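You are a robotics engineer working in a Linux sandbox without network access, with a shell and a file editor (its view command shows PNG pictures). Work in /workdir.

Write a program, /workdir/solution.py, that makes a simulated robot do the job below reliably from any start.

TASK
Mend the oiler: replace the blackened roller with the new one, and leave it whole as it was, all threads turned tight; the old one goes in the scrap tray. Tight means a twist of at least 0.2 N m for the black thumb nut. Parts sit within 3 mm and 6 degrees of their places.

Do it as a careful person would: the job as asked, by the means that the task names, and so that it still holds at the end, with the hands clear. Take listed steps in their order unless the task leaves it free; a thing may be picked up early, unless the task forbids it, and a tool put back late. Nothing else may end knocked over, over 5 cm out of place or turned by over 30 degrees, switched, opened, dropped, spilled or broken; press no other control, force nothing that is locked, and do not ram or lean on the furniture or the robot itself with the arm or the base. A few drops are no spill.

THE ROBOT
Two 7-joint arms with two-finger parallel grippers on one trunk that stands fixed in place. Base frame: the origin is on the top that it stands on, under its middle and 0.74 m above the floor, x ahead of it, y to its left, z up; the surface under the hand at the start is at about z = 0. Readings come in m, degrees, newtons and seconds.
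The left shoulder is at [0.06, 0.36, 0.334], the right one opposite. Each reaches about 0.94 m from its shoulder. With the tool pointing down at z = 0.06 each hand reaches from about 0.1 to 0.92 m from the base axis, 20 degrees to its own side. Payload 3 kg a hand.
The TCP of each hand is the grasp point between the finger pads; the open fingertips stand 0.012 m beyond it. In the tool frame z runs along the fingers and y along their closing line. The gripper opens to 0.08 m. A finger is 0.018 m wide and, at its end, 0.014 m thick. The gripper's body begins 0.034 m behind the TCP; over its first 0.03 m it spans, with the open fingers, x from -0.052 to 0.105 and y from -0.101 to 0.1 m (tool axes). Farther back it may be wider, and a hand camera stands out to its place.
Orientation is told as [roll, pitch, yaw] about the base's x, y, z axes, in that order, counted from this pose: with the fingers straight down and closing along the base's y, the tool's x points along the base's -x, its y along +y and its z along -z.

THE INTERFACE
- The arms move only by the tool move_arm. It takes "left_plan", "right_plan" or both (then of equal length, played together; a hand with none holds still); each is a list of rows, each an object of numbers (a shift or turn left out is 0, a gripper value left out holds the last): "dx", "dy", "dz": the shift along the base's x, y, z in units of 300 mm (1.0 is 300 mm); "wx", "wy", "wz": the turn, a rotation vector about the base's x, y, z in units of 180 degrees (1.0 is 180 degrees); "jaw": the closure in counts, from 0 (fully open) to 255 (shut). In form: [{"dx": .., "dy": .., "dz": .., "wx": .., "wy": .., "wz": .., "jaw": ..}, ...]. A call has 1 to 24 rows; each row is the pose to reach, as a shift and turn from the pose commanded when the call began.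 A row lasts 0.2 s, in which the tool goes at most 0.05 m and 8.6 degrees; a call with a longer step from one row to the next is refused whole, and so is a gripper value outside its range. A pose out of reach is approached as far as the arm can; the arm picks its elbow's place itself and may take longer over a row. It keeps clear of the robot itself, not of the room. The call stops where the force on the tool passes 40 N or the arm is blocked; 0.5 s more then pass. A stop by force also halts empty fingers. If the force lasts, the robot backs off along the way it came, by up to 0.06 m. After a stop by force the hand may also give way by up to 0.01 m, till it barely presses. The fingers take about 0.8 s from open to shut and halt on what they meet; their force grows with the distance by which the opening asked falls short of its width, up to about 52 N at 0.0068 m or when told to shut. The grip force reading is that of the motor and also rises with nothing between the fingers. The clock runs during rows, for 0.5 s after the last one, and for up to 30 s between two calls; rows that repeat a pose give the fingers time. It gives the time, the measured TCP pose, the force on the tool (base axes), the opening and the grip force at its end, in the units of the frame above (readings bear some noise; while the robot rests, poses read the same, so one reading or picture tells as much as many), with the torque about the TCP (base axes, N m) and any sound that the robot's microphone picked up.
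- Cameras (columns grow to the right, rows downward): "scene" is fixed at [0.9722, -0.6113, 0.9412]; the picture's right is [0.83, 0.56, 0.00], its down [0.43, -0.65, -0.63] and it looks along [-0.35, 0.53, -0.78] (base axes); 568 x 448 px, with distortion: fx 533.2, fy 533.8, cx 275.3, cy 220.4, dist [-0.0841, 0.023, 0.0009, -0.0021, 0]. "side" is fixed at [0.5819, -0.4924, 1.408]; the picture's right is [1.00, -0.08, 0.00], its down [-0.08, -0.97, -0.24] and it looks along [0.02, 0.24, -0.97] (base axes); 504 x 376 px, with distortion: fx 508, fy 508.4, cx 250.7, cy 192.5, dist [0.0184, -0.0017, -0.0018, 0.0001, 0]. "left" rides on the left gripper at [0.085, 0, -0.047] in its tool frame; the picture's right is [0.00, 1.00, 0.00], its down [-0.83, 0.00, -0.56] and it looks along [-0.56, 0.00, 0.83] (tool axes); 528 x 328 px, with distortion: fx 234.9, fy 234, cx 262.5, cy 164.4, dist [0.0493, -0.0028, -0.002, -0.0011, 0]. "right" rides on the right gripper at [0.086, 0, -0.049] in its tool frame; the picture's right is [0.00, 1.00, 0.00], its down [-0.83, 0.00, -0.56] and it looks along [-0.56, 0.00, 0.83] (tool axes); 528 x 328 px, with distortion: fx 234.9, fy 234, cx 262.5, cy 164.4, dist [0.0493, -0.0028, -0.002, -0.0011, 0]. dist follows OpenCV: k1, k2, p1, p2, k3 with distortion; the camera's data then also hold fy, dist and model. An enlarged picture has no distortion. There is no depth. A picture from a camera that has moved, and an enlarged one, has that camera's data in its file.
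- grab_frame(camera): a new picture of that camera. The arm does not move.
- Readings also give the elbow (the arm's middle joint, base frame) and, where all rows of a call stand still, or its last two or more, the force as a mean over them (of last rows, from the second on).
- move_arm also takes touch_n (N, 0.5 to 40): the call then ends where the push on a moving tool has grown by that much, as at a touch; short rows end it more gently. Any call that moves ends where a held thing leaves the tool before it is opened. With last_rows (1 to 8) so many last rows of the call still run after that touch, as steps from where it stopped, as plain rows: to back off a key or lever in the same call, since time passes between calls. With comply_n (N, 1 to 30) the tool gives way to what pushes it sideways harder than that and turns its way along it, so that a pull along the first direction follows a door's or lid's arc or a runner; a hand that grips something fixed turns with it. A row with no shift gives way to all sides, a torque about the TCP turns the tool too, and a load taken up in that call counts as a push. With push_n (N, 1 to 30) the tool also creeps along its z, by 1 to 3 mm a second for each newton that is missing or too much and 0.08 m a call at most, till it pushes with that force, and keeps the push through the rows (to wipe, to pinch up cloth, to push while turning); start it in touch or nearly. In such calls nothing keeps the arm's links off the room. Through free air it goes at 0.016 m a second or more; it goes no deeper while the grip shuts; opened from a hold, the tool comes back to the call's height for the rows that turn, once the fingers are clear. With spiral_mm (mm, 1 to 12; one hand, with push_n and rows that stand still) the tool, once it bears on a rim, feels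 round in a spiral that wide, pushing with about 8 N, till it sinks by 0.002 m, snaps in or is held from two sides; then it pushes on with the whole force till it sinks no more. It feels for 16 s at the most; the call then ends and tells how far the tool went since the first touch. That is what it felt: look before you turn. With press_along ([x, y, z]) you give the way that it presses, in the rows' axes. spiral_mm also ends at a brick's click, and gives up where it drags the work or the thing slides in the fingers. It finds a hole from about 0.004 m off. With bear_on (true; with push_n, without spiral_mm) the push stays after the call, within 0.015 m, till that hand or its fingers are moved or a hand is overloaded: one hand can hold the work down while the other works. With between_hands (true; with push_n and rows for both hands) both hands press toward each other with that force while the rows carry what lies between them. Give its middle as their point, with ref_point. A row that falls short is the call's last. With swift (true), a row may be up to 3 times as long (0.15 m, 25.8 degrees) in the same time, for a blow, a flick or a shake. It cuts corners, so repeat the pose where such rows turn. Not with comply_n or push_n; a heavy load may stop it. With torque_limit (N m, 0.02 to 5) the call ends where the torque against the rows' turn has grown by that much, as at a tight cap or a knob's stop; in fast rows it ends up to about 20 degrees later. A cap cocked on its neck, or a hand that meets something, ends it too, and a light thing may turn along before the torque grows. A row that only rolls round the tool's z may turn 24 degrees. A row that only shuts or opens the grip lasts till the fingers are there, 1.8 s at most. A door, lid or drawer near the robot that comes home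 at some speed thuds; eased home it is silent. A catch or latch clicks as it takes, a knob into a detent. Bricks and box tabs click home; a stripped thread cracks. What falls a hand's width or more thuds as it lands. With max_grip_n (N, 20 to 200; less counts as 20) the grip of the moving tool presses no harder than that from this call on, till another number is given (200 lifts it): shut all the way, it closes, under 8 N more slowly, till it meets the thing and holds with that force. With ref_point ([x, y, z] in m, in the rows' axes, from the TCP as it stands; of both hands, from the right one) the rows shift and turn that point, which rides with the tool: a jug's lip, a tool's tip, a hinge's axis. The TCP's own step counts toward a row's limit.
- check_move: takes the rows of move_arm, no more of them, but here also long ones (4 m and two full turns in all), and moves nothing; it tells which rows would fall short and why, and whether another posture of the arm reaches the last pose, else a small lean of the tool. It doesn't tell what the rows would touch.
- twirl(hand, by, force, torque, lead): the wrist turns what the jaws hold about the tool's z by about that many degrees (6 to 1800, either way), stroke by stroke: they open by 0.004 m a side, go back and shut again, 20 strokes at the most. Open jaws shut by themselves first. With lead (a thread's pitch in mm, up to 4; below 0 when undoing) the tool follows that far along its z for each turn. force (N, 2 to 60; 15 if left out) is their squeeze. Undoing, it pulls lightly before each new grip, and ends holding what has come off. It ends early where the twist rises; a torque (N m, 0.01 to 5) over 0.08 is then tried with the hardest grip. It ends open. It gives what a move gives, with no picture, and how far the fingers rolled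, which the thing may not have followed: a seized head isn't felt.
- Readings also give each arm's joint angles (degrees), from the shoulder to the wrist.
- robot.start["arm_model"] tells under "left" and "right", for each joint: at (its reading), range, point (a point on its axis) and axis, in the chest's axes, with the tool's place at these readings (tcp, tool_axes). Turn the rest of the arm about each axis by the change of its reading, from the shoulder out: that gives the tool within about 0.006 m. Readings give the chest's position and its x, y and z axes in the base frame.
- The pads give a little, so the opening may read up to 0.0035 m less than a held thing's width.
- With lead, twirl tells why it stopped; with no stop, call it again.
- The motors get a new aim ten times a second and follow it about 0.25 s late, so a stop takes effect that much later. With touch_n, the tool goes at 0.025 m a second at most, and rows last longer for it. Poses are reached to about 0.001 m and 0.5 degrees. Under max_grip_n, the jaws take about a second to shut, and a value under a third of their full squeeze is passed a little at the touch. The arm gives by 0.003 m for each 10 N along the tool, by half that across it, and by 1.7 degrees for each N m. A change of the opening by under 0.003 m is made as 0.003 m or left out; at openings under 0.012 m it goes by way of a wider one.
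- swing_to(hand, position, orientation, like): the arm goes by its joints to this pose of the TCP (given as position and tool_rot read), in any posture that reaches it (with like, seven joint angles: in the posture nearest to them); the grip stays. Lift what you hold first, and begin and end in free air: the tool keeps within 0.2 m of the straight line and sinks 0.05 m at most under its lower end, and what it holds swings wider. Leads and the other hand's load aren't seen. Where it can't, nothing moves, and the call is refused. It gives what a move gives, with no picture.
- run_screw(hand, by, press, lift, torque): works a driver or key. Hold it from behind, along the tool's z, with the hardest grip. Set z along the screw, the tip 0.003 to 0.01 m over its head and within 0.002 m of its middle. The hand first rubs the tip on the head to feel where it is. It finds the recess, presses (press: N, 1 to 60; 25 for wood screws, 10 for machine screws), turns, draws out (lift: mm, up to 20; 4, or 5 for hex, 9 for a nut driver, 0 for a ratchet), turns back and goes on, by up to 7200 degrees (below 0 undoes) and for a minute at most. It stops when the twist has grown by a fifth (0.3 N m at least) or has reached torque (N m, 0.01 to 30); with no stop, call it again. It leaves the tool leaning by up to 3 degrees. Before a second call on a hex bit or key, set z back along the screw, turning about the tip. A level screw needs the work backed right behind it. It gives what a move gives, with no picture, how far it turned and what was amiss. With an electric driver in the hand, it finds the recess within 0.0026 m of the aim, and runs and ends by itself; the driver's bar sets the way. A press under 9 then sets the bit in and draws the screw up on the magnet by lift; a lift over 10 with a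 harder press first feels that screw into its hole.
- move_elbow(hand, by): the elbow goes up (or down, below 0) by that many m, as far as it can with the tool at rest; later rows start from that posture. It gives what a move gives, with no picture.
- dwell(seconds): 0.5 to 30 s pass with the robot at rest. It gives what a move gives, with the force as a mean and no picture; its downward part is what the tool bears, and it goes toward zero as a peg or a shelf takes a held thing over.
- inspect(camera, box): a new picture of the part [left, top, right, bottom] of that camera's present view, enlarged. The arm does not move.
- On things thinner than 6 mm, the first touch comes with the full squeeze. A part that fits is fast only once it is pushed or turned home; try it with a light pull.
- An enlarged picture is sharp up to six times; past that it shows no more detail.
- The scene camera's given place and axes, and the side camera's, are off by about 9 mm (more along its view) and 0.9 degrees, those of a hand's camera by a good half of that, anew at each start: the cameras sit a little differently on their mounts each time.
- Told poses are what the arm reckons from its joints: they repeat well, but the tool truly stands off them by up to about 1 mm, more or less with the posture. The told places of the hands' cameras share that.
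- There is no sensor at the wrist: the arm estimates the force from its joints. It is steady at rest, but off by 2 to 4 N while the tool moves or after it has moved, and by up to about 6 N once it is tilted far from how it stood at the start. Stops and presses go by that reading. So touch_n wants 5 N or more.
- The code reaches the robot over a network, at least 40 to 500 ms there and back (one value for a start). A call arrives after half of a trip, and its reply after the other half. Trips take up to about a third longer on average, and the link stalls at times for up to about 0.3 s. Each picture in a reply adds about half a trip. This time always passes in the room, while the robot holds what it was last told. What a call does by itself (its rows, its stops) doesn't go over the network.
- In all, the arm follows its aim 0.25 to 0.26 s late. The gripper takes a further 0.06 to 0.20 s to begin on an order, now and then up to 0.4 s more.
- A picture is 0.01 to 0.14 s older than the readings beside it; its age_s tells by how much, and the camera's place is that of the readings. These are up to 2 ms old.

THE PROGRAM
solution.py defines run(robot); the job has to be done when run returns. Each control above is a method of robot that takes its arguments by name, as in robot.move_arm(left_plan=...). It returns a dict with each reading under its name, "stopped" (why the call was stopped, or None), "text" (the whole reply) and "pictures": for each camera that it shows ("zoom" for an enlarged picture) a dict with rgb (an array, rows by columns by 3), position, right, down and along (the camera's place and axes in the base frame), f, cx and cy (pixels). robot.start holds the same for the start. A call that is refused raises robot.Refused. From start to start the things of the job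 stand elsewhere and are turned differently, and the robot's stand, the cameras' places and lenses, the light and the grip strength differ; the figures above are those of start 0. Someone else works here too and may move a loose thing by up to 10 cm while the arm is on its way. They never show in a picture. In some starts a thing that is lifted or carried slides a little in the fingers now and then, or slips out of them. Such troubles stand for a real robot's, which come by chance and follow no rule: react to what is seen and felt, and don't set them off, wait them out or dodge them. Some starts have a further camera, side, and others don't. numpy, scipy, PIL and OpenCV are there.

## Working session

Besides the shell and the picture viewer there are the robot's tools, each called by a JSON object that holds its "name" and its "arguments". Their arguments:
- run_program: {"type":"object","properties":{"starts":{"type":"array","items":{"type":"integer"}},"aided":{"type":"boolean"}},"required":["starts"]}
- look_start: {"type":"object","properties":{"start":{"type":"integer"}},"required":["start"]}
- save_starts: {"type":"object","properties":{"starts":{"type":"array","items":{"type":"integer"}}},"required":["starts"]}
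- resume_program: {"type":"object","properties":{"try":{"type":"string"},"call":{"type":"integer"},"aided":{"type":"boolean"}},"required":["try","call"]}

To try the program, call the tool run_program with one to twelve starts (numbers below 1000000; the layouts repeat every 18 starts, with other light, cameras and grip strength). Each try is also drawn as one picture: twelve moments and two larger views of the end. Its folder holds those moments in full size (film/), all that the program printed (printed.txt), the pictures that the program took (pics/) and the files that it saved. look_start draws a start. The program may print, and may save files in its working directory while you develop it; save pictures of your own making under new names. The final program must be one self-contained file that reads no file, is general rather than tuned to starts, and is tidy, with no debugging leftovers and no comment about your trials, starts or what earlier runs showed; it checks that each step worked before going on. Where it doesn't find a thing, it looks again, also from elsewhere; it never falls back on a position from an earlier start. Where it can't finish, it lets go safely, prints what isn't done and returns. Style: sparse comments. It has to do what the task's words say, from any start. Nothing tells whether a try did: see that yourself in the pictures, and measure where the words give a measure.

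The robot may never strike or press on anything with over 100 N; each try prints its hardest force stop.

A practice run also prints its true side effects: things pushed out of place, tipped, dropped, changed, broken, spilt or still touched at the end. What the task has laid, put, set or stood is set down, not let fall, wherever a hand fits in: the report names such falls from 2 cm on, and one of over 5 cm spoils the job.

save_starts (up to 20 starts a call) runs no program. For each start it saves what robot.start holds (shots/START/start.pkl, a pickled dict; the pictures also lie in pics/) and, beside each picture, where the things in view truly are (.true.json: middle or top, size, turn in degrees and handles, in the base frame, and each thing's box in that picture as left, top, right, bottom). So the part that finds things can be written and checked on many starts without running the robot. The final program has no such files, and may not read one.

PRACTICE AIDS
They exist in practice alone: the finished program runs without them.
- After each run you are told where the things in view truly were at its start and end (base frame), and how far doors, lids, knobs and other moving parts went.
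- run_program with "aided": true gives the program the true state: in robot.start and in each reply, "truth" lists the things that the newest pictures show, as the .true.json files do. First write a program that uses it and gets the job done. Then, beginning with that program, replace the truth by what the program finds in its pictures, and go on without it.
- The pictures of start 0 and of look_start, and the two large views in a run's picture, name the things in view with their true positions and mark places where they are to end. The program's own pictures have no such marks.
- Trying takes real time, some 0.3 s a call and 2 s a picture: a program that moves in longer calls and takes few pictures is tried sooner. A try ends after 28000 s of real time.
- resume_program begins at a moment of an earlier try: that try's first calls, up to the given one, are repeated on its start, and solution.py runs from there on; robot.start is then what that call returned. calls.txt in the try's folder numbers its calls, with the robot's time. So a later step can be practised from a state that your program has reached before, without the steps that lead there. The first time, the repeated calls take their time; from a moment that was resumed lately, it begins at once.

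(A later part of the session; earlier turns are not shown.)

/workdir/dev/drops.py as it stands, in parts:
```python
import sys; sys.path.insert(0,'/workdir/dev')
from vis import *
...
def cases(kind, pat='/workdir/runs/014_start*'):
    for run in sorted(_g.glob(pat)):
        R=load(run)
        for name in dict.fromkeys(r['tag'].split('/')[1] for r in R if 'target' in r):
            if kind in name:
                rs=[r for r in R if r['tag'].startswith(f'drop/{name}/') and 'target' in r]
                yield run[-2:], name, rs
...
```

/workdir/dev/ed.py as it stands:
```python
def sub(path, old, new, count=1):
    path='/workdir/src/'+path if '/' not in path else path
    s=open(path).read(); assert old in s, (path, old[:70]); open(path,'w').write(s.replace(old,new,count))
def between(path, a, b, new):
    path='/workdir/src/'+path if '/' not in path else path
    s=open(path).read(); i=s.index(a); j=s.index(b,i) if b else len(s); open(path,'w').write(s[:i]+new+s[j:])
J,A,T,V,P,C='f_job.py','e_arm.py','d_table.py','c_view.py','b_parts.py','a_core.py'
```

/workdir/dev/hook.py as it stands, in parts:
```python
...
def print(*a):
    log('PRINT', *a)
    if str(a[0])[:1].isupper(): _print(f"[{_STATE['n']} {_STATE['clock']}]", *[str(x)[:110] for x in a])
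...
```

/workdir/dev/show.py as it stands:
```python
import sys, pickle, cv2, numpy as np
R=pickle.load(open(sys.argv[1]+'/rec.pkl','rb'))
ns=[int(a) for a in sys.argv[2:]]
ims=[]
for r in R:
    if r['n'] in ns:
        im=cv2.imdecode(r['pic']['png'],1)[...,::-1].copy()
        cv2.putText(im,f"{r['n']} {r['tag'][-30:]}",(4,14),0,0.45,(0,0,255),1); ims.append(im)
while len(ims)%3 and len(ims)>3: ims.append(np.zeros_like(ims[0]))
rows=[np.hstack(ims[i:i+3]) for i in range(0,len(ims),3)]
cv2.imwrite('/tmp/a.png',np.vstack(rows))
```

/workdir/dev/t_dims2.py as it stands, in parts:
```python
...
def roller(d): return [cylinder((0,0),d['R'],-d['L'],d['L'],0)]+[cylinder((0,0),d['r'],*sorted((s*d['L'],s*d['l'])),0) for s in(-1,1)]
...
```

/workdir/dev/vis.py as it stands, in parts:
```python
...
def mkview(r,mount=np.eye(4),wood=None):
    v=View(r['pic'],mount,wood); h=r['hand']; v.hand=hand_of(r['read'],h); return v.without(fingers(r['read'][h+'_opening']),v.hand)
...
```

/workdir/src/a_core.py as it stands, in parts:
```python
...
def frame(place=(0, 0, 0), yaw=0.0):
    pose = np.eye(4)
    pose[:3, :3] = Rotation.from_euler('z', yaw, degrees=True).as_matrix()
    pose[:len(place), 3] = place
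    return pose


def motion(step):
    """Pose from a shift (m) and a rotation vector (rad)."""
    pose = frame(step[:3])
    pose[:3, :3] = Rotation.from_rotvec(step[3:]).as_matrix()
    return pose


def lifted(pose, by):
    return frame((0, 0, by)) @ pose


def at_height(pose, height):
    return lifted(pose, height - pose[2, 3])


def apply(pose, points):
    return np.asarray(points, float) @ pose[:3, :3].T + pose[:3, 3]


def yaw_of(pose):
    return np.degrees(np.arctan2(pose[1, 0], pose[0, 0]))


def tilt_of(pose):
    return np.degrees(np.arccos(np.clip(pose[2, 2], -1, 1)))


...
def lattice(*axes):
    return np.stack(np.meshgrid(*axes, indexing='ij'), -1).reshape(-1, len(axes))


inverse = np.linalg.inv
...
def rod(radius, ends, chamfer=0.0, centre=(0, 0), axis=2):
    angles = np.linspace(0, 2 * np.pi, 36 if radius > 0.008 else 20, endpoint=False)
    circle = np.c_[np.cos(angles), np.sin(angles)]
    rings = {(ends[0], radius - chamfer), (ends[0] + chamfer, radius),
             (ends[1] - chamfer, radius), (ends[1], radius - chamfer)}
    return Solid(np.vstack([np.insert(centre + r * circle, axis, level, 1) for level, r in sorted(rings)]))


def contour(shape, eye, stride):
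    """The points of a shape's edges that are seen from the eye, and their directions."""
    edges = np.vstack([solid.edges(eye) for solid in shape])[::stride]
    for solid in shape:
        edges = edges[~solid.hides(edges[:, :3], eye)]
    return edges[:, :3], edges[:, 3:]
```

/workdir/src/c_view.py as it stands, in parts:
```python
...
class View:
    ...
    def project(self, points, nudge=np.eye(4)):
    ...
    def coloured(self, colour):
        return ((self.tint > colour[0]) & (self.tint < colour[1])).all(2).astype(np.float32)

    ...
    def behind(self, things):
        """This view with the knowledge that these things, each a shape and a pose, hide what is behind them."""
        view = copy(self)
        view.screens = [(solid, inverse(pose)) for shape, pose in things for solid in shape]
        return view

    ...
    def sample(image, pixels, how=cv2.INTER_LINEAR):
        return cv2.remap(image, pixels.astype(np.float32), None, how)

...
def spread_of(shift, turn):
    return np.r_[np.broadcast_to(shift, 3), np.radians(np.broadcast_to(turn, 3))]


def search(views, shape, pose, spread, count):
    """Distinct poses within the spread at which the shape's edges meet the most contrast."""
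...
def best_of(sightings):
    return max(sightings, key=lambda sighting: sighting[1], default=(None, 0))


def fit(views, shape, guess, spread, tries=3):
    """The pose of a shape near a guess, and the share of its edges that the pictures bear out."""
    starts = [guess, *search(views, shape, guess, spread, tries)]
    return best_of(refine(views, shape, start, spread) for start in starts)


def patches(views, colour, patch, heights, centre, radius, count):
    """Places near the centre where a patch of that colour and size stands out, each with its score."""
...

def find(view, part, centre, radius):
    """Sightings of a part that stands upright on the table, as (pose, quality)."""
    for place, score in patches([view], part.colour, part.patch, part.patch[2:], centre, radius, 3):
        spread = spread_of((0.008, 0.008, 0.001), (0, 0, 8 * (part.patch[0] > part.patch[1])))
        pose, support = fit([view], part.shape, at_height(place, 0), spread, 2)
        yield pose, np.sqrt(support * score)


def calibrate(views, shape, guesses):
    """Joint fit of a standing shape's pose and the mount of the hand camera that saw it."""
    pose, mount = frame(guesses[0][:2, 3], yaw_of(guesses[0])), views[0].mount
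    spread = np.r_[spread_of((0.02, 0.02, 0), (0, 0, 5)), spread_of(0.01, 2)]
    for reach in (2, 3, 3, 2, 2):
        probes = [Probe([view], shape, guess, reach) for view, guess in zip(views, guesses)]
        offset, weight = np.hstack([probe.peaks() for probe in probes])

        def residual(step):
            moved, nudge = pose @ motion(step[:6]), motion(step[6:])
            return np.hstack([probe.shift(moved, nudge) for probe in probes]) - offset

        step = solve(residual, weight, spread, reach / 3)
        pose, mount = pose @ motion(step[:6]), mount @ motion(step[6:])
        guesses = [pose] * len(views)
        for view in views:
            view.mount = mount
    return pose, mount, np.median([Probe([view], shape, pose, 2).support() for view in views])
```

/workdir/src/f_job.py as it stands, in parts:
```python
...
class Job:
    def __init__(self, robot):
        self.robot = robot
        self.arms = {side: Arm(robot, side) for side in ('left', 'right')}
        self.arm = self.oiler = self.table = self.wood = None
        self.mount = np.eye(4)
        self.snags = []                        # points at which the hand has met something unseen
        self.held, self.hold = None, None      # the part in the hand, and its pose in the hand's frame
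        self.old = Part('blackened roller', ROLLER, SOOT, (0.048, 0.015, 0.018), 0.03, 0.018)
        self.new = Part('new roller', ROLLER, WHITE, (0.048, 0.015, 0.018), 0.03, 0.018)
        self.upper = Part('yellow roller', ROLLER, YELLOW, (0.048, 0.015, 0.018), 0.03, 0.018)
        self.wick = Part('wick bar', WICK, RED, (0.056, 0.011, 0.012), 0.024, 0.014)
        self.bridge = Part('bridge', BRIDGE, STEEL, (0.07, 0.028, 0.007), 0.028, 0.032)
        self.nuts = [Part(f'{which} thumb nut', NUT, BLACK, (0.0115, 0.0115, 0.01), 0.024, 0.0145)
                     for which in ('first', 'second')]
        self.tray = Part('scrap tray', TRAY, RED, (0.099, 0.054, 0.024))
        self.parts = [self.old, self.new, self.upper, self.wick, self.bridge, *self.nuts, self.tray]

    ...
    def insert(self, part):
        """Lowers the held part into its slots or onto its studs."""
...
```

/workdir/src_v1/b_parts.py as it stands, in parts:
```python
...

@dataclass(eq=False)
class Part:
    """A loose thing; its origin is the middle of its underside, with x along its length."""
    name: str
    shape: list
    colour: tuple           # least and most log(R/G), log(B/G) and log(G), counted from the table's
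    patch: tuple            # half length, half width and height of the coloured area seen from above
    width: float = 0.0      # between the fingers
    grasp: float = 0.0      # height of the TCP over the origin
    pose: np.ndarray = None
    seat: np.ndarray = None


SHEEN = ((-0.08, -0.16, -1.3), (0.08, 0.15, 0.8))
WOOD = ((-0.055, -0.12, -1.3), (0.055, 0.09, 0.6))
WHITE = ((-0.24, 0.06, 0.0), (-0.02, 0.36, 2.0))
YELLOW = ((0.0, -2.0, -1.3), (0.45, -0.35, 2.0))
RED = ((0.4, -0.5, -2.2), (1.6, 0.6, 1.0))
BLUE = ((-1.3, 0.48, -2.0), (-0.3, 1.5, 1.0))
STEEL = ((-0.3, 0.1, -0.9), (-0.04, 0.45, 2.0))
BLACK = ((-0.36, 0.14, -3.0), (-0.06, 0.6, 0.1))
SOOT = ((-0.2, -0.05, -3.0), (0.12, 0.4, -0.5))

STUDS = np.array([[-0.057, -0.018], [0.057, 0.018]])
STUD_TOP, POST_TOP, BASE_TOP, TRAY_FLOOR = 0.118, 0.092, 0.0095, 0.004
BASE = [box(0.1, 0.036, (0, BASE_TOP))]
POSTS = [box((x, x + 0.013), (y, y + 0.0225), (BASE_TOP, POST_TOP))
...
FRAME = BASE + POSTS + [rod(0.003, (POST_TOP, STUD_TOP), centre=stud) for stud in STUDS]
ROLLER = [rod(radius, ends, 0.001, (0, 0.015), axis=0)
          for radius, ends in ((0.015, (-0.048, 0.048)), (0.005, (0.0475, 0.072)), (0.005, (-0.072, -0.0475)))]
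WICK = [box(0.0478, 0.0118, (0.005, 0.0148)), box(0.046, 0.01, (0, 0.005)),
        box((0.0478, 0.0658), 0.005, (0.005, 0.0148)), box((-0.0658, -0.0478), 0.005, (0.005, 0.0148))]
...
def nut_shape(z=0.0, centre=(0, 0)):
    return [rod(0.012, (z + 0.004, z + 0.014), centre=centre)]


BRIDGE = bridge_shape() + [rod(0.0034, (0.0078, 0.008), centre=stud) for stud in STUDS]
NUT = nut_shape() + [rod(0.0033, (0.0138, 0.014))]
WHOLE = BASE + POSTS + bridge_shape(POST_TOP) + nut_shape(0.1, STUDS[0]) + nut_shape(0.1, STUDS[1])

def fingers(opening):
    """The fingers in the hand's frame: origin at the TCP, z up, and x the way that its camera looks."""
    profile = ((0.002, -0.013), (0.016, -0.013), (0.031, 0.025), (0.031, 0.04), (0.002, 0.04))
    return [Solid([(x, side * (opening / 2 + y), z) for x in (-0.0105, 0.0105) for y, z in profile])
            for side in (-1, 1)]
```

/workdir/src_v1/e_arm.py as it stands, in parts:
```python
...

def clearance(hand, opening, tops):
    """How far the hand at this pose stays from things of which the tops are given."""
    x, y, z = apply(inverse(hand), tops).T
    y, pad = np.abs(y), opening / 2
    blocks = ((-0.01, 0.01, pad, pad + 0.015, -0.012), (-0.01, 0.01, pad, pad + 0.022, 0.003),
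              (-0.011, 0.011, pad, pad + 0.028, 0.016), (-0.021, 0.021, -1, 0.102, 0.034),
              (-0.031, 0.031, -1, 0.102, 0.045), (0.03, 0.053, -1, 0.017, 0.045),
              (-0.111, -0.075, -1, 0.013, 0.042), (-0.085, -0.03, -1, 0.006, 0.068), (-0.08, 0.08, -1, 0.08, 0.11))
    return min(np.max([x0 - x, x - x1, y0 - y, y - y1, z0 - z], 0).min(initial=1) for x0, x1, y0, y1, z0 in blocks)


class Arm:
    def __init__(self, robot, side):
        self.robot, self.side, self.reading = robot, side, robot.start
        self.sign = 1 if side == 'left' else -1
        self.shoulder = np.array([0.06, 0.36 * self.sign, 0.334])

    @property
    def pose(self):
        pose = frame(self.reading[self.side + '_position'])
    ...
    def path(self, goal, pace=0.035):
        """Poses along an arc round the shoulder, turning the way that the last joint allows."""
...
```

View /tmp/a.png

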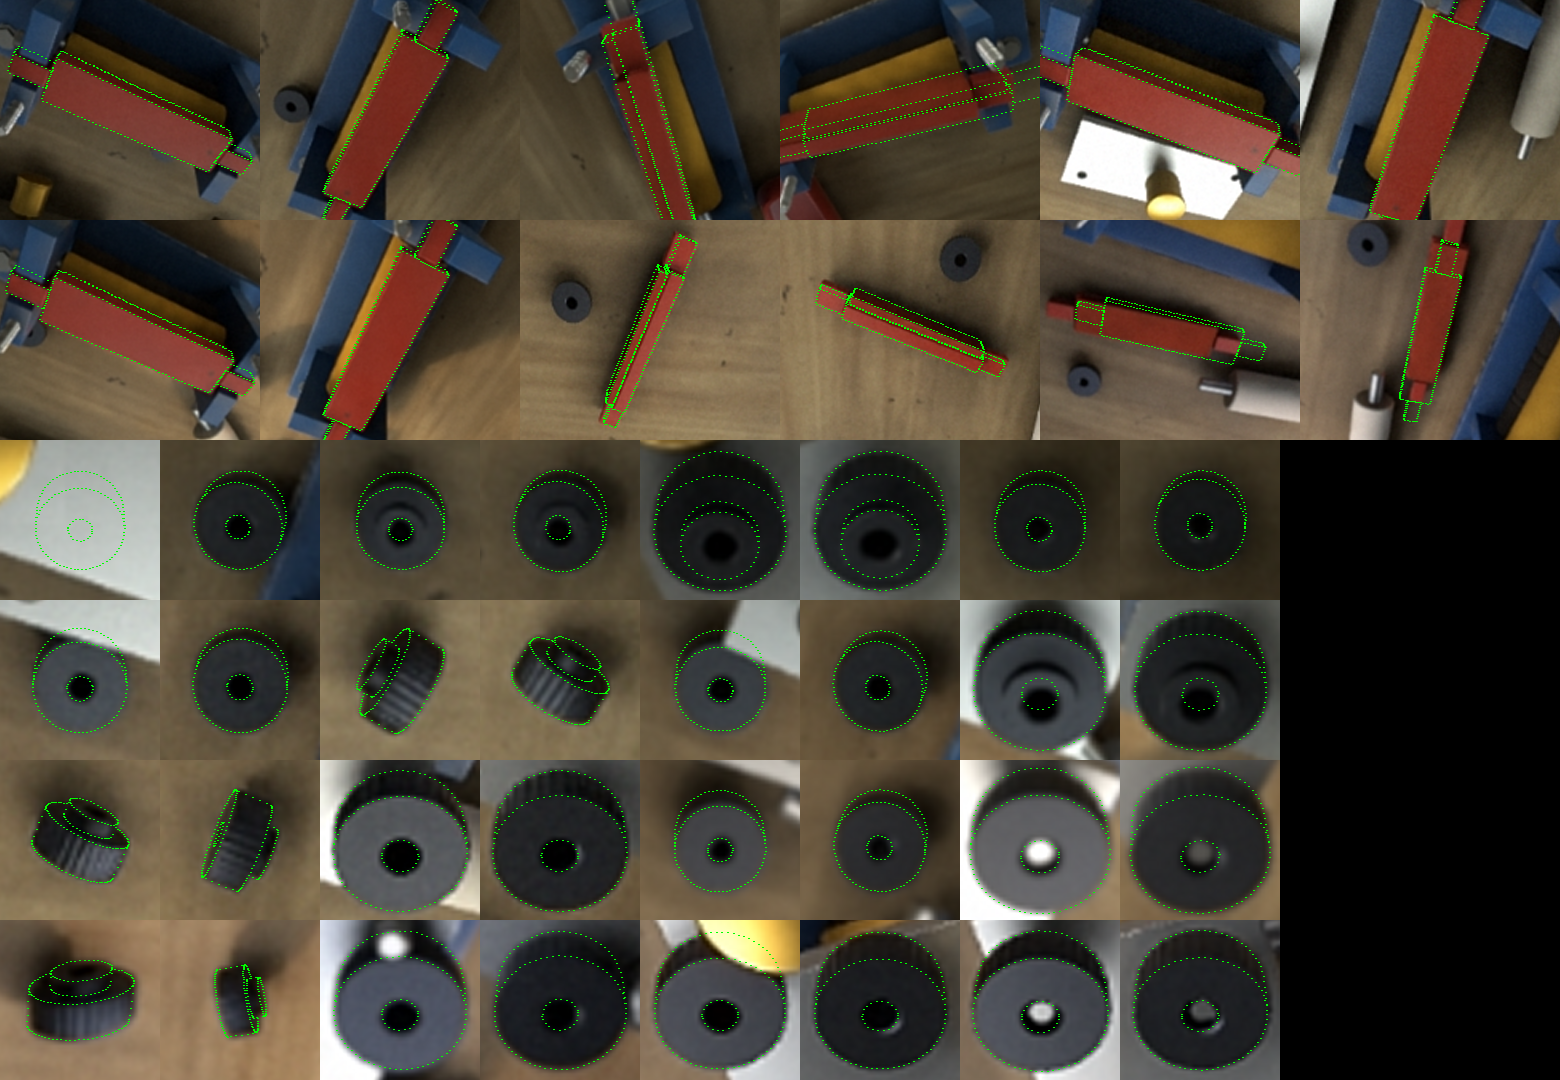

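```bash
cd /workdir; python - <<'E'
import sys; sys.path.insert(0,'dev')
from ed import *
# ---- core
sub(C,'''def lifted(pose, by):''','''def turned(roll=0.0, pitch=0.0, yaw=0.0):
    return frame(yaw=yaw) @ motion((0, 0, 0, 0, np.radians(pitch), 0)) @ motion((0, 0, 0, np.radians(roll), 0, 0))


def flattened(pose):
    return frame(pose[:2, 3], yaw_of(pose))


def lifted(pose, by):''')
sub(C,'''def contour(shape, eye, stride):''','''def corners(shape, pose=np.eye(4)):
    return apply(pose, np.vstack([solid.corners for solid in shape]))


def overlap(points, things):
    """How deep the points lie in the table or in any of the things, each a shape and a pose."""
    depths = [-(apply(inverse(pose), points) @ solid.planes[:, :3].T + solid.planes[:, 3]).max(1).min()
              for shape, pose in things for solid in shape]
    return max(-points[:, 2].min(), *depths)


def contour(shape, eye, stride):''')
# ---- parts
between(P,'@dataclass','SHEEN =','''@dataclass(eq=False)
class Part:
    """A loose thing; its origin is the middle of its underside, with x along its length."""
    name: str
    colour: tuple           # least and most log(R/G), log(B/G) and log(G), counted from the table's
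    shape: list
    patch: tuple            # half length and half width of the coloured area seen from above
    middle: float           # height of that area
    width: float = 0.0      # between the fingers
    grasp: float = 0.0      # height of the TCP over the origin
    falls: tuple = ()       # the rolls, pitches and yaws with which it may lie after a fall
    rests: tuple = ()       # the pitches at which it can stand, each with the tilt from which it settles there
    pose: np.ndarray = None
    seat: np.ndarray = None
    lost: bool = False      # the pose is only a guess

    @property
    def seated(self):
        return self.pose is self.seat and not self.lost

    @property
    def on_table(self):
        return self.pose[2, 3] == 0 and not self.lost


''')
sub(P,"RED = (","BRASS = ((0.0, -2.0, -1.8), (0.6, -0.25, 2.0))\nRED = (")
sub(P,"NUT = nut_shape() + [rod(0.0033, (0.0138, 0.014))]","NUT = nut_shape() + [rod(0.007, (0, 0.004)), rod(0.0033, (0, 0.0002)), rod(0.0033, (0.0138, 0.014))]")
sub(P,'''def fingers(opening):''','''def roller(name, colour):
    return Part(name, colour, ROLLER, (0.048, 0.015), 0.018, 0.03, 0.018, ([0], range(-40, 41, 10), [0]), [(0, 15)])


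def wick_bar():
    return Part('wick bar', RED, WICK, (0.056, 0.011), 0.009, 0.024, 0.014,
                (range(0, 360, 45), (-15, 0, 15), [0]), [(0, 15), (90, 0), (-90, 0)])


def bridge():
    return Part('bridge', BRASS, BRIDGE, (0.014, 0.014), 0.03, 0.028, 0.032,
                (range(-120, 121, 20), range(-30, 31, 15), range(0, 180, 12)), [(0, 50)])


def thumb_nut(which):
    return Part(f'{which} thumb nut', BLACK, NUT, (0.0115, 0.0115), 0.009, 0.024, 0.0145,
                ([0], range(0, 181, 45), range(0, 360, 60)), [(0, 30), (90, 20), (-90, 20)])


def fingers(opening):''')
# ---- view
between(V,'def find(view','def calibrate','''def find(view, part, centre, radius):
    """Sightings of a long part that stands upright on the table, as (pose, quality)."""
    for place, score in patches([view], part.colour, part.patch, [part.middle], centre, radius, 3):
        pose, support = fit([view], part.shape, at_height(place, 0), spread_of((0.008, 0.008, 0.001), (0, 0, 8)), 2)
        yield pose, np.sqrt(support * score)


def likely_poses(views, part, place, count=30):
    """The ways for a fallen part to lie at a patch of its colour that agree best with the colours round it."""
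    points = np.vstack([0.8 * solid.samples[::5, :3] + 0.2 * solid.corners.mean(0) for solid in part.shape])
    shifts = np.arange(-0.036, 0.037, 0.006) if part.patch[0] > part.patch[1] else [0]
    poses = np.array([[place @ turned(*angles) @ frame((shift, 0, -part.middle)) for shift in shifts]
                      for angles in lattice(*part.falls)])
    points = np.array([apply(pose, points) for pose in poses.reshape(-1, 4, 4)])
    score = 0
    for view in views:
        mask = view.coloured(part.colour) + 0.5 * view.coloured(STEEL)
        score = score + view.sample(cv2.GaussianBlur(mask, (0, 0), 1.5), view.project(points)).mean(1)
    score = score.reshape(poses.shape[:2])
    return [poses[k, score[k].argmax()] for k in np.argsort(-score.max(1))[:count]]


def identify(views, part, guesses, things):
    """The pose near one of the guesses that the pictures bear out best without its lying inside other things."""
    sightings = [fit(views, part.shape, guess, spread_of((0.006, 0.005, 0.006), (15, 10, 10)), 1) for guess in guesses]
    return best_of((pose, support - 60 * max(overlap(corners(part.shape, pose), things) - 0.0015, 0))
                   for pose, support in sightings)


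''')
# ---- arm
between(A,'def clearance','class Arm','''def hand_blocks(opening):
    """The hand as blocks that reach from x0 to x1, from y0 to y1 on either side, and upward from z0."""
    pad = opening / 2
    return ((-0.01, 0.01, pad, pad + 0.015, -0.012), (-0.01, 0.01, pad, pad + 0.022, 0.003),
            (-0.011, 0.011, pad, pad + 0.028, 0.016), (-0.021, 0.021, -1, 0.102, 0.034),
            (-0.031, 0.031, -1, 0.102, 0.045), (0.03, 0.053, -1, 0.017, 0.045),
            (-0.111, -0.075, -1, 0.013, 0.042), (-0.085, -0.03, -1, 0.006, 0.068), (-0.08, 0.08, -1, 0.08, 0.11))


def clearance(hand, opening, tops):
    """How far the hand at this pose stays from things of which the tops are given."""
    x, y, z = apply(inverse(hand), tops).T
    y = np.abs(y)
    return min(np.max([x0 - x, x - x1, y0 - y, y - y1, z0 - z], 0).min(initial=1)
               for x0, x1, y0, y1, z0 in hand_blocks(opening))


def underside(hand):
    """The height of the lowest point of the hand at this pose."""
    along, across, up, height = hand[2]
    return height + min(min(x0 * along, x1 * along) - y1 * abs(across) + z0 * up
                        for x0, x1, _, y1, z0 in hand_blocks(0.036))


''')
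E
cat > dev/t_six.py <<'E'
import sys,time; sys.path.insert(0,'/workdir/dev')
from drops import *
ims=[]
for s,name,rs in cases(sys.argv[1]):
    t=rs[0]['target']; r=rs[0]
    if len(rs)<8: continue
    parts=[roller('blackened roller',SOOT),roller('new roller',WHITE),roller('yellow roller',YELLOW),wick_bar(),bridge(),thumb_nut('first'),thumb_nut('second')]
    part=next(p for p in parts if p.name==name)
    things=[(FRAME,r['oiler'])]+[(p.shape,r['poses'][p.name]) for p in parts if p is not part]
    V=[mkview(r,r['mount'],r['wood']).behind(things) for r in rs[4:]]; t0=time.time()
    P=list(patches(V,part.colour,part.patch,np.arange(0.005,0.135,0.005),np.array(t['centre'][:2])+0.01,0.04,1))
    if not P: print(s,name,'none'); continue
    p,q=identify(V,part,likely_poses(V,part,P[0][0]),things)
    c=apply(p,(0,0,t['size'][2]/2))
    print(f"{s} {name[:6]} t{t['tilt']:3d} z{t['centre'][2]*1000:3.0f} -> tilt {tilt_of(p):3.0f} q {q:.2f} err {((c-t['centre'])*1000).round(1)} ov {overlap(corners(part.shape,p),things)*1000:.1f}", round(time.time()-t0,1),flush=True)
E
export OMP_NUM_THREADS=1; python dev/t_six.py nut > /tmp/nut.txt 2>&1 &
python dev/t_six.py bridge; python dev/t_six.py wick; python dev/t_six.py roller; wait; cat /tmp/nut.txt
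```

```text
38 bridge t112 z 20 -> tilt   7 q -0.58 err [-0.4 13.1 -5.8] ov 15.2 11.5
40 bridge t  7 z 31 -> tilt   7 q 0.78 err [1.3 0.3 0.4] ov 0.0 10.8
41 bridge t  8 z 34 -> tilt   8 q 0.78 err [ 0.4  0.1 -0.1] ov -0.4 11.0
42 bridge t  0 z115 -> tilt   0 q 0.72 err [-0.   0.2 -0.1] ov 0.3 10.7
44 bridge t 31 z 44 -> tilt  32 q 0.69 err [-0.2  0.   0.3] ov -0.1 10.4
46 bridge t  0 z 23 -> tilt   0 q 0.77 err [ 0.3 -0.7  0.7] ov -0.2 11.1
38 wick b t  0 z 82 -> tilt   2 q 0.76 err [ 0.7 -0.2  0.5] ov -2.1 7.9
39 wick b t 90 z 97 -> tilt  92 q 0.61 err [ 0.4 -0.1  0. ] ov 0.1 7.5
40 wick b t 10 z 90 -> tilt  10 q 0.77 err [ 1.   1.1 -0.7] ov -0.7 7.3
41 wick b t  0 z 82 -> tilt   3 q 0.79 err [ 0.3  0.1 -0. ] ov -0.8 7.3
42 wick b t 90 z 12 -> tilt  91 q 0.69 err [ 0.1  0.3 -1. ] ov 1.0 8.0
46 wick b t180 z  8 -> tilt 179 q 0.68 err [ 0.8 -0.3  0.8] ov -1.0 7.5
38 yellow t180 z 15 -> tilt  12 q 0.66 err [ 0.1 -0.1 -0. ] ov 3.6 2.6
38 blacke t  0 z 30 -> tilt   9 q 0.81 err [-0.4 -0.2 -0.4] ov -1.0 2.3
40 yellow t  0 z 60 -> tilt  24 q 0.82 err [ 1.3  1.  -0.7] ov 0.7 2.5
40 blacke t  0 z 30 -> tilt  14 q 0.82 err [ 0.7  0.8 -0.9] ov -1.7 2.4
41 yellow t  3 z 60 -> tilt   1 q 0.80 err [-0.4 -0.  -0.4] ov 0.2 2.4
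41 blacke t  0 z 30 -> tilt   6 q 0.82 err [-0.2  0.2 -0.8] ov -0.3 2.5
42 yellow t  8 z 60 -> tilt  39 q 0.86 err [ 0.4  0.8 -0.6] ov 0.4 2.5
42 blacke t 26 z 30 -> tilt  16 q 0.82 err [-0.2  0.  -1.2] ov -1.6 2.6
46 yellow t 22 z 77 -> tilt  41 q 0.77 err [ 1.  -0.4  0.6] ov -0.5 2.5
38 first  t  0 z  7 -> tilt   9 q 0.83 err [-0.2  0.8 -0.4] ov 1.4 6.0
38 second t180 z  7 -> tilt 176 q 0.77 err [ 1.1 -0.5 -0.1] ov 0.9 6.0
39 first  t180 z107 -> tilt 179 q 0.75 err [ 0.7  0.6 -0.3] ov 0.4 6.0
39 second t  0 z  7 -> tilt   5 q 0.81 err [ 1.2 -0.3 -0.8] ov 1.4 6.0
40 first  t  0 z  7 -> tilt   4 q 0.83 err [ 0.8  0.8 -0.5] ov 1.0 5.9
40 second t 90 z 13 -> tilt  91 q 0.74 err [ 1.4  1.2 -1.1] ov 0.2 5.9
41 first  t  0 z  7 -> tilt   8 q 0.81 err [-0.7  1.1 -0.6] ov 1.5 5.8
41 second t180 z107 -> tilt 179 q 0.76 err [-0.1  0.1  0. ] ov 0.3 6.0
42 first  t 90 z 13 -> tilt  90 q 0.78 err [ 0.4  0.5 -0.6] ov -0.4 6.0
42 second t  0 z107 -> tilt   1 q 0.86 err [ 0.3  0.7 -0.3] ov 0.3 6.1
44 first  t  0 z  7 -> tilt   7 q 0.75 err [ 0.3  1.  -0.3] ov 1.0 5.8
44 second t  0 z113 -> tilt   1 q 0.77 err [ 0.4 -0.1 -0.3] ov -0.0 5.9
46 first  t 90 z 13 -> tilt  89 q 0.69 err [ 0.8 -1.3 -1.3] ov 0.3 5.8
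46 second t  0 z107 -> tilt   1 q 0.77 err [0.6 0.2 0.7] ov -0.6 5.7
55 first  t  0 z107 -> tilt   1 q 0.88 err [-0.5  0.7 -0. ] ov 0.1 5.7
55 second t  0 z113 -> tilt   0 q 0.87 err [-0.9  0.4  0.3] ov -0.2 6.0
```

```bash
cd /workdir; python - <<'E'
import sys; sys.path.insert(0,'dev')
from ed import *
sub(V,'''    score = 0
    for view in views:
        mask = view.coloured(part.colour) + 0.5 * view.coloured(STEEL)
''','''    score = -10.0 * (points[..., 2].min(1) < -0.01)
    for view in views:
        mask = np.maximum(view.coloured(part.colour), view.coloured(STEEL) * (part.shape is BRIDGE))
''')
E
export OMP_NUM_THREADS=1; python dev/t_six.py bridge > /tmp/nut.txt 2>&1 &
python dev/t_six.py wick; python dev/t_six.py roller; wait; cat /tmp/nut.txt
```

```text
38 wick b t  0 z 82 -> tilt   2 q 0.76 err [ 0.7 -0.2  0.5] ov -2.1 7.8
39 wick b t 90 z 97 -> tilt  92 q 0.61 err [ 0.4 -0.1  0. ] ov 0.1 8.0
40 wick b t 10 z 90 -> tilt  10 q 0.77 err [ 1.   1.1 -0.7] ov -0.7 8.1
41 wick b t  0 z 82 -> tilt   3 q 0.79 err [ 0.3  0.1 -0. ] ov -0.8 8.0
42 wick b t 90 z 12 -> tilt  91 q 0.67 err [ 0.2  0.3 -1.5] ov 1.7 8.3
46 wick b t180 z  8 -> tilt 179 q 0.68 err [ 0.8 -0.3  0.8] ov -1.0 8.6
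38 yellow t180 z 15 -> tilt  10 q 0.66 err [ 0.1 -0.1  0. ] ov 3.6 2.9
38 blacke t  0 z 30 -> tilt   9 q 0.81 err [-0.4 -0.2 -0.4] ov -1.0 2.7
40 yellow t  0 z 60 -> tilt  24 q 0.82 err [ 1.3  1.  -0.7] ov 0.7 2.6
40 blacke t  0 z 30 -> tilt  14 q 0.82 err [ 0.7  0.8 -0.9] ov -1.7 2.8
41 yellow t  3 z 60 -> tilt   9 q 0.80 err [-0.4  0.  -0.5] ov 0.2 2.8
41 blacke t  0 z 30 -> tilt   6 q 0.82 err [-0.2  0.2 -0.8] ov -0.3 2.6
42 yellow t  8 z 60 -> tilt  32 q 0.86 err [ 0.4  0.8 -0.8] ov 0.6 2.8
42 blacke t 26 z 30 -> tilt   9 q 0.82 err [-0.2  0.1 -1. ] ov -1.6 2.8
46 yellow t 22 z 77 -> tilt  41 q 0.77 err [ 1.  -0.4  0.6] ov -0.5 2.6
38 bridge t112 z 20 -> tilt 113 q 0.65 err [ 1.4 -0.5  0.6] ov 0.9 10.9
40 bridge t  7 z 31 -> tilt   7 q 0.78 err [1.3 0.3 0.4] ov 0.0 11.0
41 bridge t  8 z 34 -> tilt   8 q 0.78 err [ 0.4  0.1 -0.1] ov -0.4 11.4
42 bridge t  0 z115 -> tilt   0 q 0.72 err [-0.   0.2 -0.1] ov 0.3 11.9
44 bridge t 31 z 44 -> tilt  32 q 0.69 err [-0.2  0.   0.3] ov -0.1 11.1
46 bridge t  0 z 23 -> tilt   0 q 0.77 err [ 0.3 -0.7  0.7] ov -0.2 11.5
```

```bash
cd /workdir; grep -h "FIT confirm" runs/013*/log.txt runs/012*/log.txt | awk '{for(i=1;i<=NF;i++) if($i=="delta") print $3, $(i-1)}' | sort -k2 -n | head -24 | tr '\n' ';'; echo; grep -h "FIT check_hold" runs/013*/log.txt | awk '{for(i=1;i<=NF;i++) if($i=="delta") print $3, $(i-1)}' | sort -k2 -n | head -16 | tr '\n' ';'; echo; grep -h "FIT check_hold" runs/013*/log.txt | python -c "
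import sys,re
for l in sys.stdin:
    d=eval(re.search(r'delta (\[.*?\])',l).group(1))
    if max(map(abs,d[:3]))>2.5 or max(map(abs,d[3:]))>2.5: print(l[7:150].strip())
"; cat runs/013_start22/printed.txt | tail -30; ls runs/013_start22
```

```text
new 0.08;new 0.17;bridge 0.2;wick 0.51;first 0.6;bridge 0.62;bridge 0.63;second 0.66;bridge 0.67;bridge 0.68;bridge 0.69;second 0.69;bridge 0.7;bridge 0.71;first 0.71;bridge 0.72;bridge 0.72;new 0.72;bridge 0.73;wick 0.73;bridge 0.74;bridge 0.74;bridge 0.74;new 0.74;
yellow 0.14;bridge 0.6;second 0.62;bridge 0.63;wick 0.63;bridge 0.65;bridge 0.65;bridge 0.65;bridge 0.66;bridge 0.67;bridge 0.67;bridge 0.67;bridge 0.67;bridge 0.68;bridge 0.68;wick 0.68;
check_hold first thumb nut 0.76 delta [2.8, -0.8, -0.7, -0.0, 0.0, 0.0] err [1.7, -1.0, -0.6] -67.8 true [0.499, -0.31, 0.157] 0
check_hold new roller 0.92 delta [1.7, -0.5, -0.4, -0.0, 3.4, -0.1] err [0.5, -0.6, 0.8] 0.1 true [0.286, 0.154, 0.16] 4
check_hold second thumb nut 0.86 delta [3.5, 0.6, -2.2, 0.0, 0.0, 0.0] err [2.7, 0.6, -1.4] -16.2 true [0.495, 0.295, 0.157] 0
check_hold yellow roller 0.14 delta [-1.9, 0.4, -6.5, 0.0, 3.7, 0.8] err [1.6, 0.1, -20.7] 0.9 true [0.464, 0.355, 0.172] 48
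check_hold second thumb nut 0.74 delta [-0.2, 1.0, 3.4, 0.0, 0.0, 0.0] err [0.8, -1.8, -0.7] -44.9 true [0.656, 0.161, 0.143] 1
[142 310.5] Trying again: the blackened roller needs another grip
[259 486.7] Trying again: the second thumb nut did not go in
[332 613.6] Trying again: the first thumb nut did not go in
end 387 717.4
calls.txt
film
film.png
log.txt
pics
printed.txt
rec.pkl
solution.py
```

```bash
cd /workdir; f=$(grep -l "check_hold yellow roller 0.14" runs/013*/log.txt); echo $f; grep -n -B14 -A14 "check_hold yellow roller 0.14" $f | sed -E 's/ J \[[^]]*\]//' | cut -c1-210; python dev/show.py $(dirname $f) $(grep -B1 "check_hold yellow roller 0.14" $f | head -1 | cut -d' ' -f1)
```

```text
runs/013_start37/log.txt
167-PRINT Trying again: stopped in row 7 (left hand): the held thing left the tool; the commanded pose is now the measured one
168-143 334.5 move>take>approach>travel>go [0.5914, 0.1449, 0.1648] [-0.1, -0.1, 0.0] F [-1.3, 1.3, -1.2] Tz 0.09 op 0.0 34.6 
169-144 336.1 move>take>grip [0.5915, 0.1449, 0.1647] [-0.1, -0.1, 0.0] F [-1.3, 1.3, -1.2] Tz 0.08 op 0.0422 0.1 
170-145 337.3 move>take>settle>go [0.593, 0.145, 0.1645] [-0.1, -0.1, 0.0] F [-1.7, 1.0, -1.2] Tz 0.05 op 0.0422 0.1 
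171-146 338.6 move>take>settle>go [0.5923, 0.1458, 0.1659] [0.3, 0.3, 0.0] F [-0.9, 1.0, 0.0] Tz 0.13 op 0.0422 0.1 
172-147 339.8 move>take>settle>go [0.5922, 0.1442, 0.1646] [-0.1, -0.1, 0.0] F [-0.8, 0.8, 1.2] Tz 0.15 op 0.0422 0.0 
173-148 341.2 move>take>go [0.5916, 0.1454, 0.1033] [-0.1, -0.1, 0.0] F [-1.3, -1.0, 1.8] Tz 0.15 op 0.0422 0.1 
174-149 342.4 move>take>settle>go [0.5928, 0.1449, 0.1028] [-0.1, -0.1, 0.0] F [-1.9, 0.4, 1.5] Tz 0.12 op 0.0422 0.1 
175-150 343.6 move>take>settle>go [0.5921, 0.1456, 0.1029] [0.3, 0.3, 0.0] F [-2.4, 0.0, 1.3] Tz 0.14 op 0.0422 0.1 
176-151 346.7 move>take>lower [0.593, 0.1452, 0.0667] [0.3, 0.3, 0.0] F [-0.2, 0.6, 1.3] Tz 0.03 op 0.0422 0.1 STOP stopped in row 11 (left hand): the force on the tool changed by as much as was asked; the comm
177-152 348.6 move>take>close_on>grip [0.5922, 0.1453, 0.0673] [0.3, 0.2, 0.0] F [-0.6, -0.2, 0.3] Tz -0.07 op 0.0298 49.5 
178-153 350.6 move>take>rise>go [0.5916, 0.1452, 0.1642] [0.3, 0.3, 0.0] F [-0.1, 0.4, -1.0] Tz -0.06 op 0.0298 49.9 
179-154 353.5 move>park>travel>go [0.4573, 0.3546, 0.1651] [0.3, 0.3, 0.1] F [0.8, 0.5, -0.4] Tz 0.07 op 0.0298 50.2 
180-155 LOOK move>park>check_hold>look
181:   FIT check_hold yellow roller 0.14 delta [-1.9, 0.4, -6.5, 0.0, 3.7, 0.8] err [1.6, 0.1, -20.7] 0.9 true [0.464, 0.355, 0.172] 48
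182-156 355.8 move>park>set_down>go [0.4574, 0.3554, 0.0672] [0.3, 0.3, 0.0] F [-0.5, 0.6, 0.3] Tz 0.09 op 0.0298 50.3 
183-157 359.4 move>park>set_down>lower [0.4577, 0.3547, 0.0221] [0.3, -0.1, 0.0] F [-1.6, 0.2, 2.5] Tz 0.01 op 0.0298 50.1 
184-158 360.6 move>park>set_down>let_go>grip [0.4577, 0.3548, 0.0208] [0.3, -0.1, 0.0] F [-0.3, -0.1, 0.1] Tz 0.02 op 0.0387 0.0 
185-159 363.2 move>park>set_down>rise>go [0.4572, 0.3554, 0.1645] [0.3, -0.1, 0.0] F [0.2, 0.6, 0.4] Tz 0.15 op 0.0387 0.0 
186-160 365.9 move>take>approach>travel>go [0.5888, 0.1448, 0.1649] [-0.3, 0.1, 0.0] F [-0.4, 0.8, 1.0] Tz 0.08 op 0.0387 0.1 
187-161 367.4 move>take>grip [0.5888, 0.1447, 0.1649] [-0.3, 0.1, 0.1] F [-0.5, 0.9, 1.1] Tz 0.11 op 0.0416 0.1 
188-162 368.6 move>take>settle>go [0.5881, 0.1453, 0.1651] [0.4, 0.1, 0.1] F [0.1, 0.4, 0.6] Tz 0.04 op 0.0416 0.0 
189-163 370.2 move>take>go [0.5877, 0.1452, 0.0932] [0.0, -0.2, -0.2] F [-1.0, 0.4, 1.0] Tz 0.06 op 0.0416 0.0 
190-164 371.4 move>take>settle>go [0.5886, 0.1445, 0.0933] [-0.4, 0.2, -0.3] F [-1.5, 0.1, 1.0] Tz 0.09 op 0.0416 0.0 
191-165 372.6 move>take>settle>go [0.5885, 0.1455, 0.0934] [0.0, -0.2, 0.2] F [-0.4, -0.1, 0.9] Tz 0.04 op 0.0416 0.1 
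192-166 376.6 move>take>lower [0.5884, 0.1459, 0.0323] [0.0, -0.2, 0.2] F [-1.1, 1.2, 0.9] Tz 0.13 op 0.0416 0.0 
193-167 378.4 move>take>close_on>grip [0.5881, 0.1452, 0.0327] [0.2, -0.1, 0.2] F [-1.0, 0.4, 1.4] Tz 0.11 op 0.0288 50.2 
194-168 380.8 move>take>rise>go [0.5879, 0.1452, 0.1646] [0.2, 0.0, 0.2] F [-2.0, 0.5, -1.8] Tz 0.08 op 0.0288 49.9 
195-169 383.9 move>scrap>travel>go [0.4817, 0.0726, 0.2206] [-0.1, 0.1, -80.1] F [-1.4, 2.1, -1.4] Tz 0.02 op 0.0288 50.2 
```

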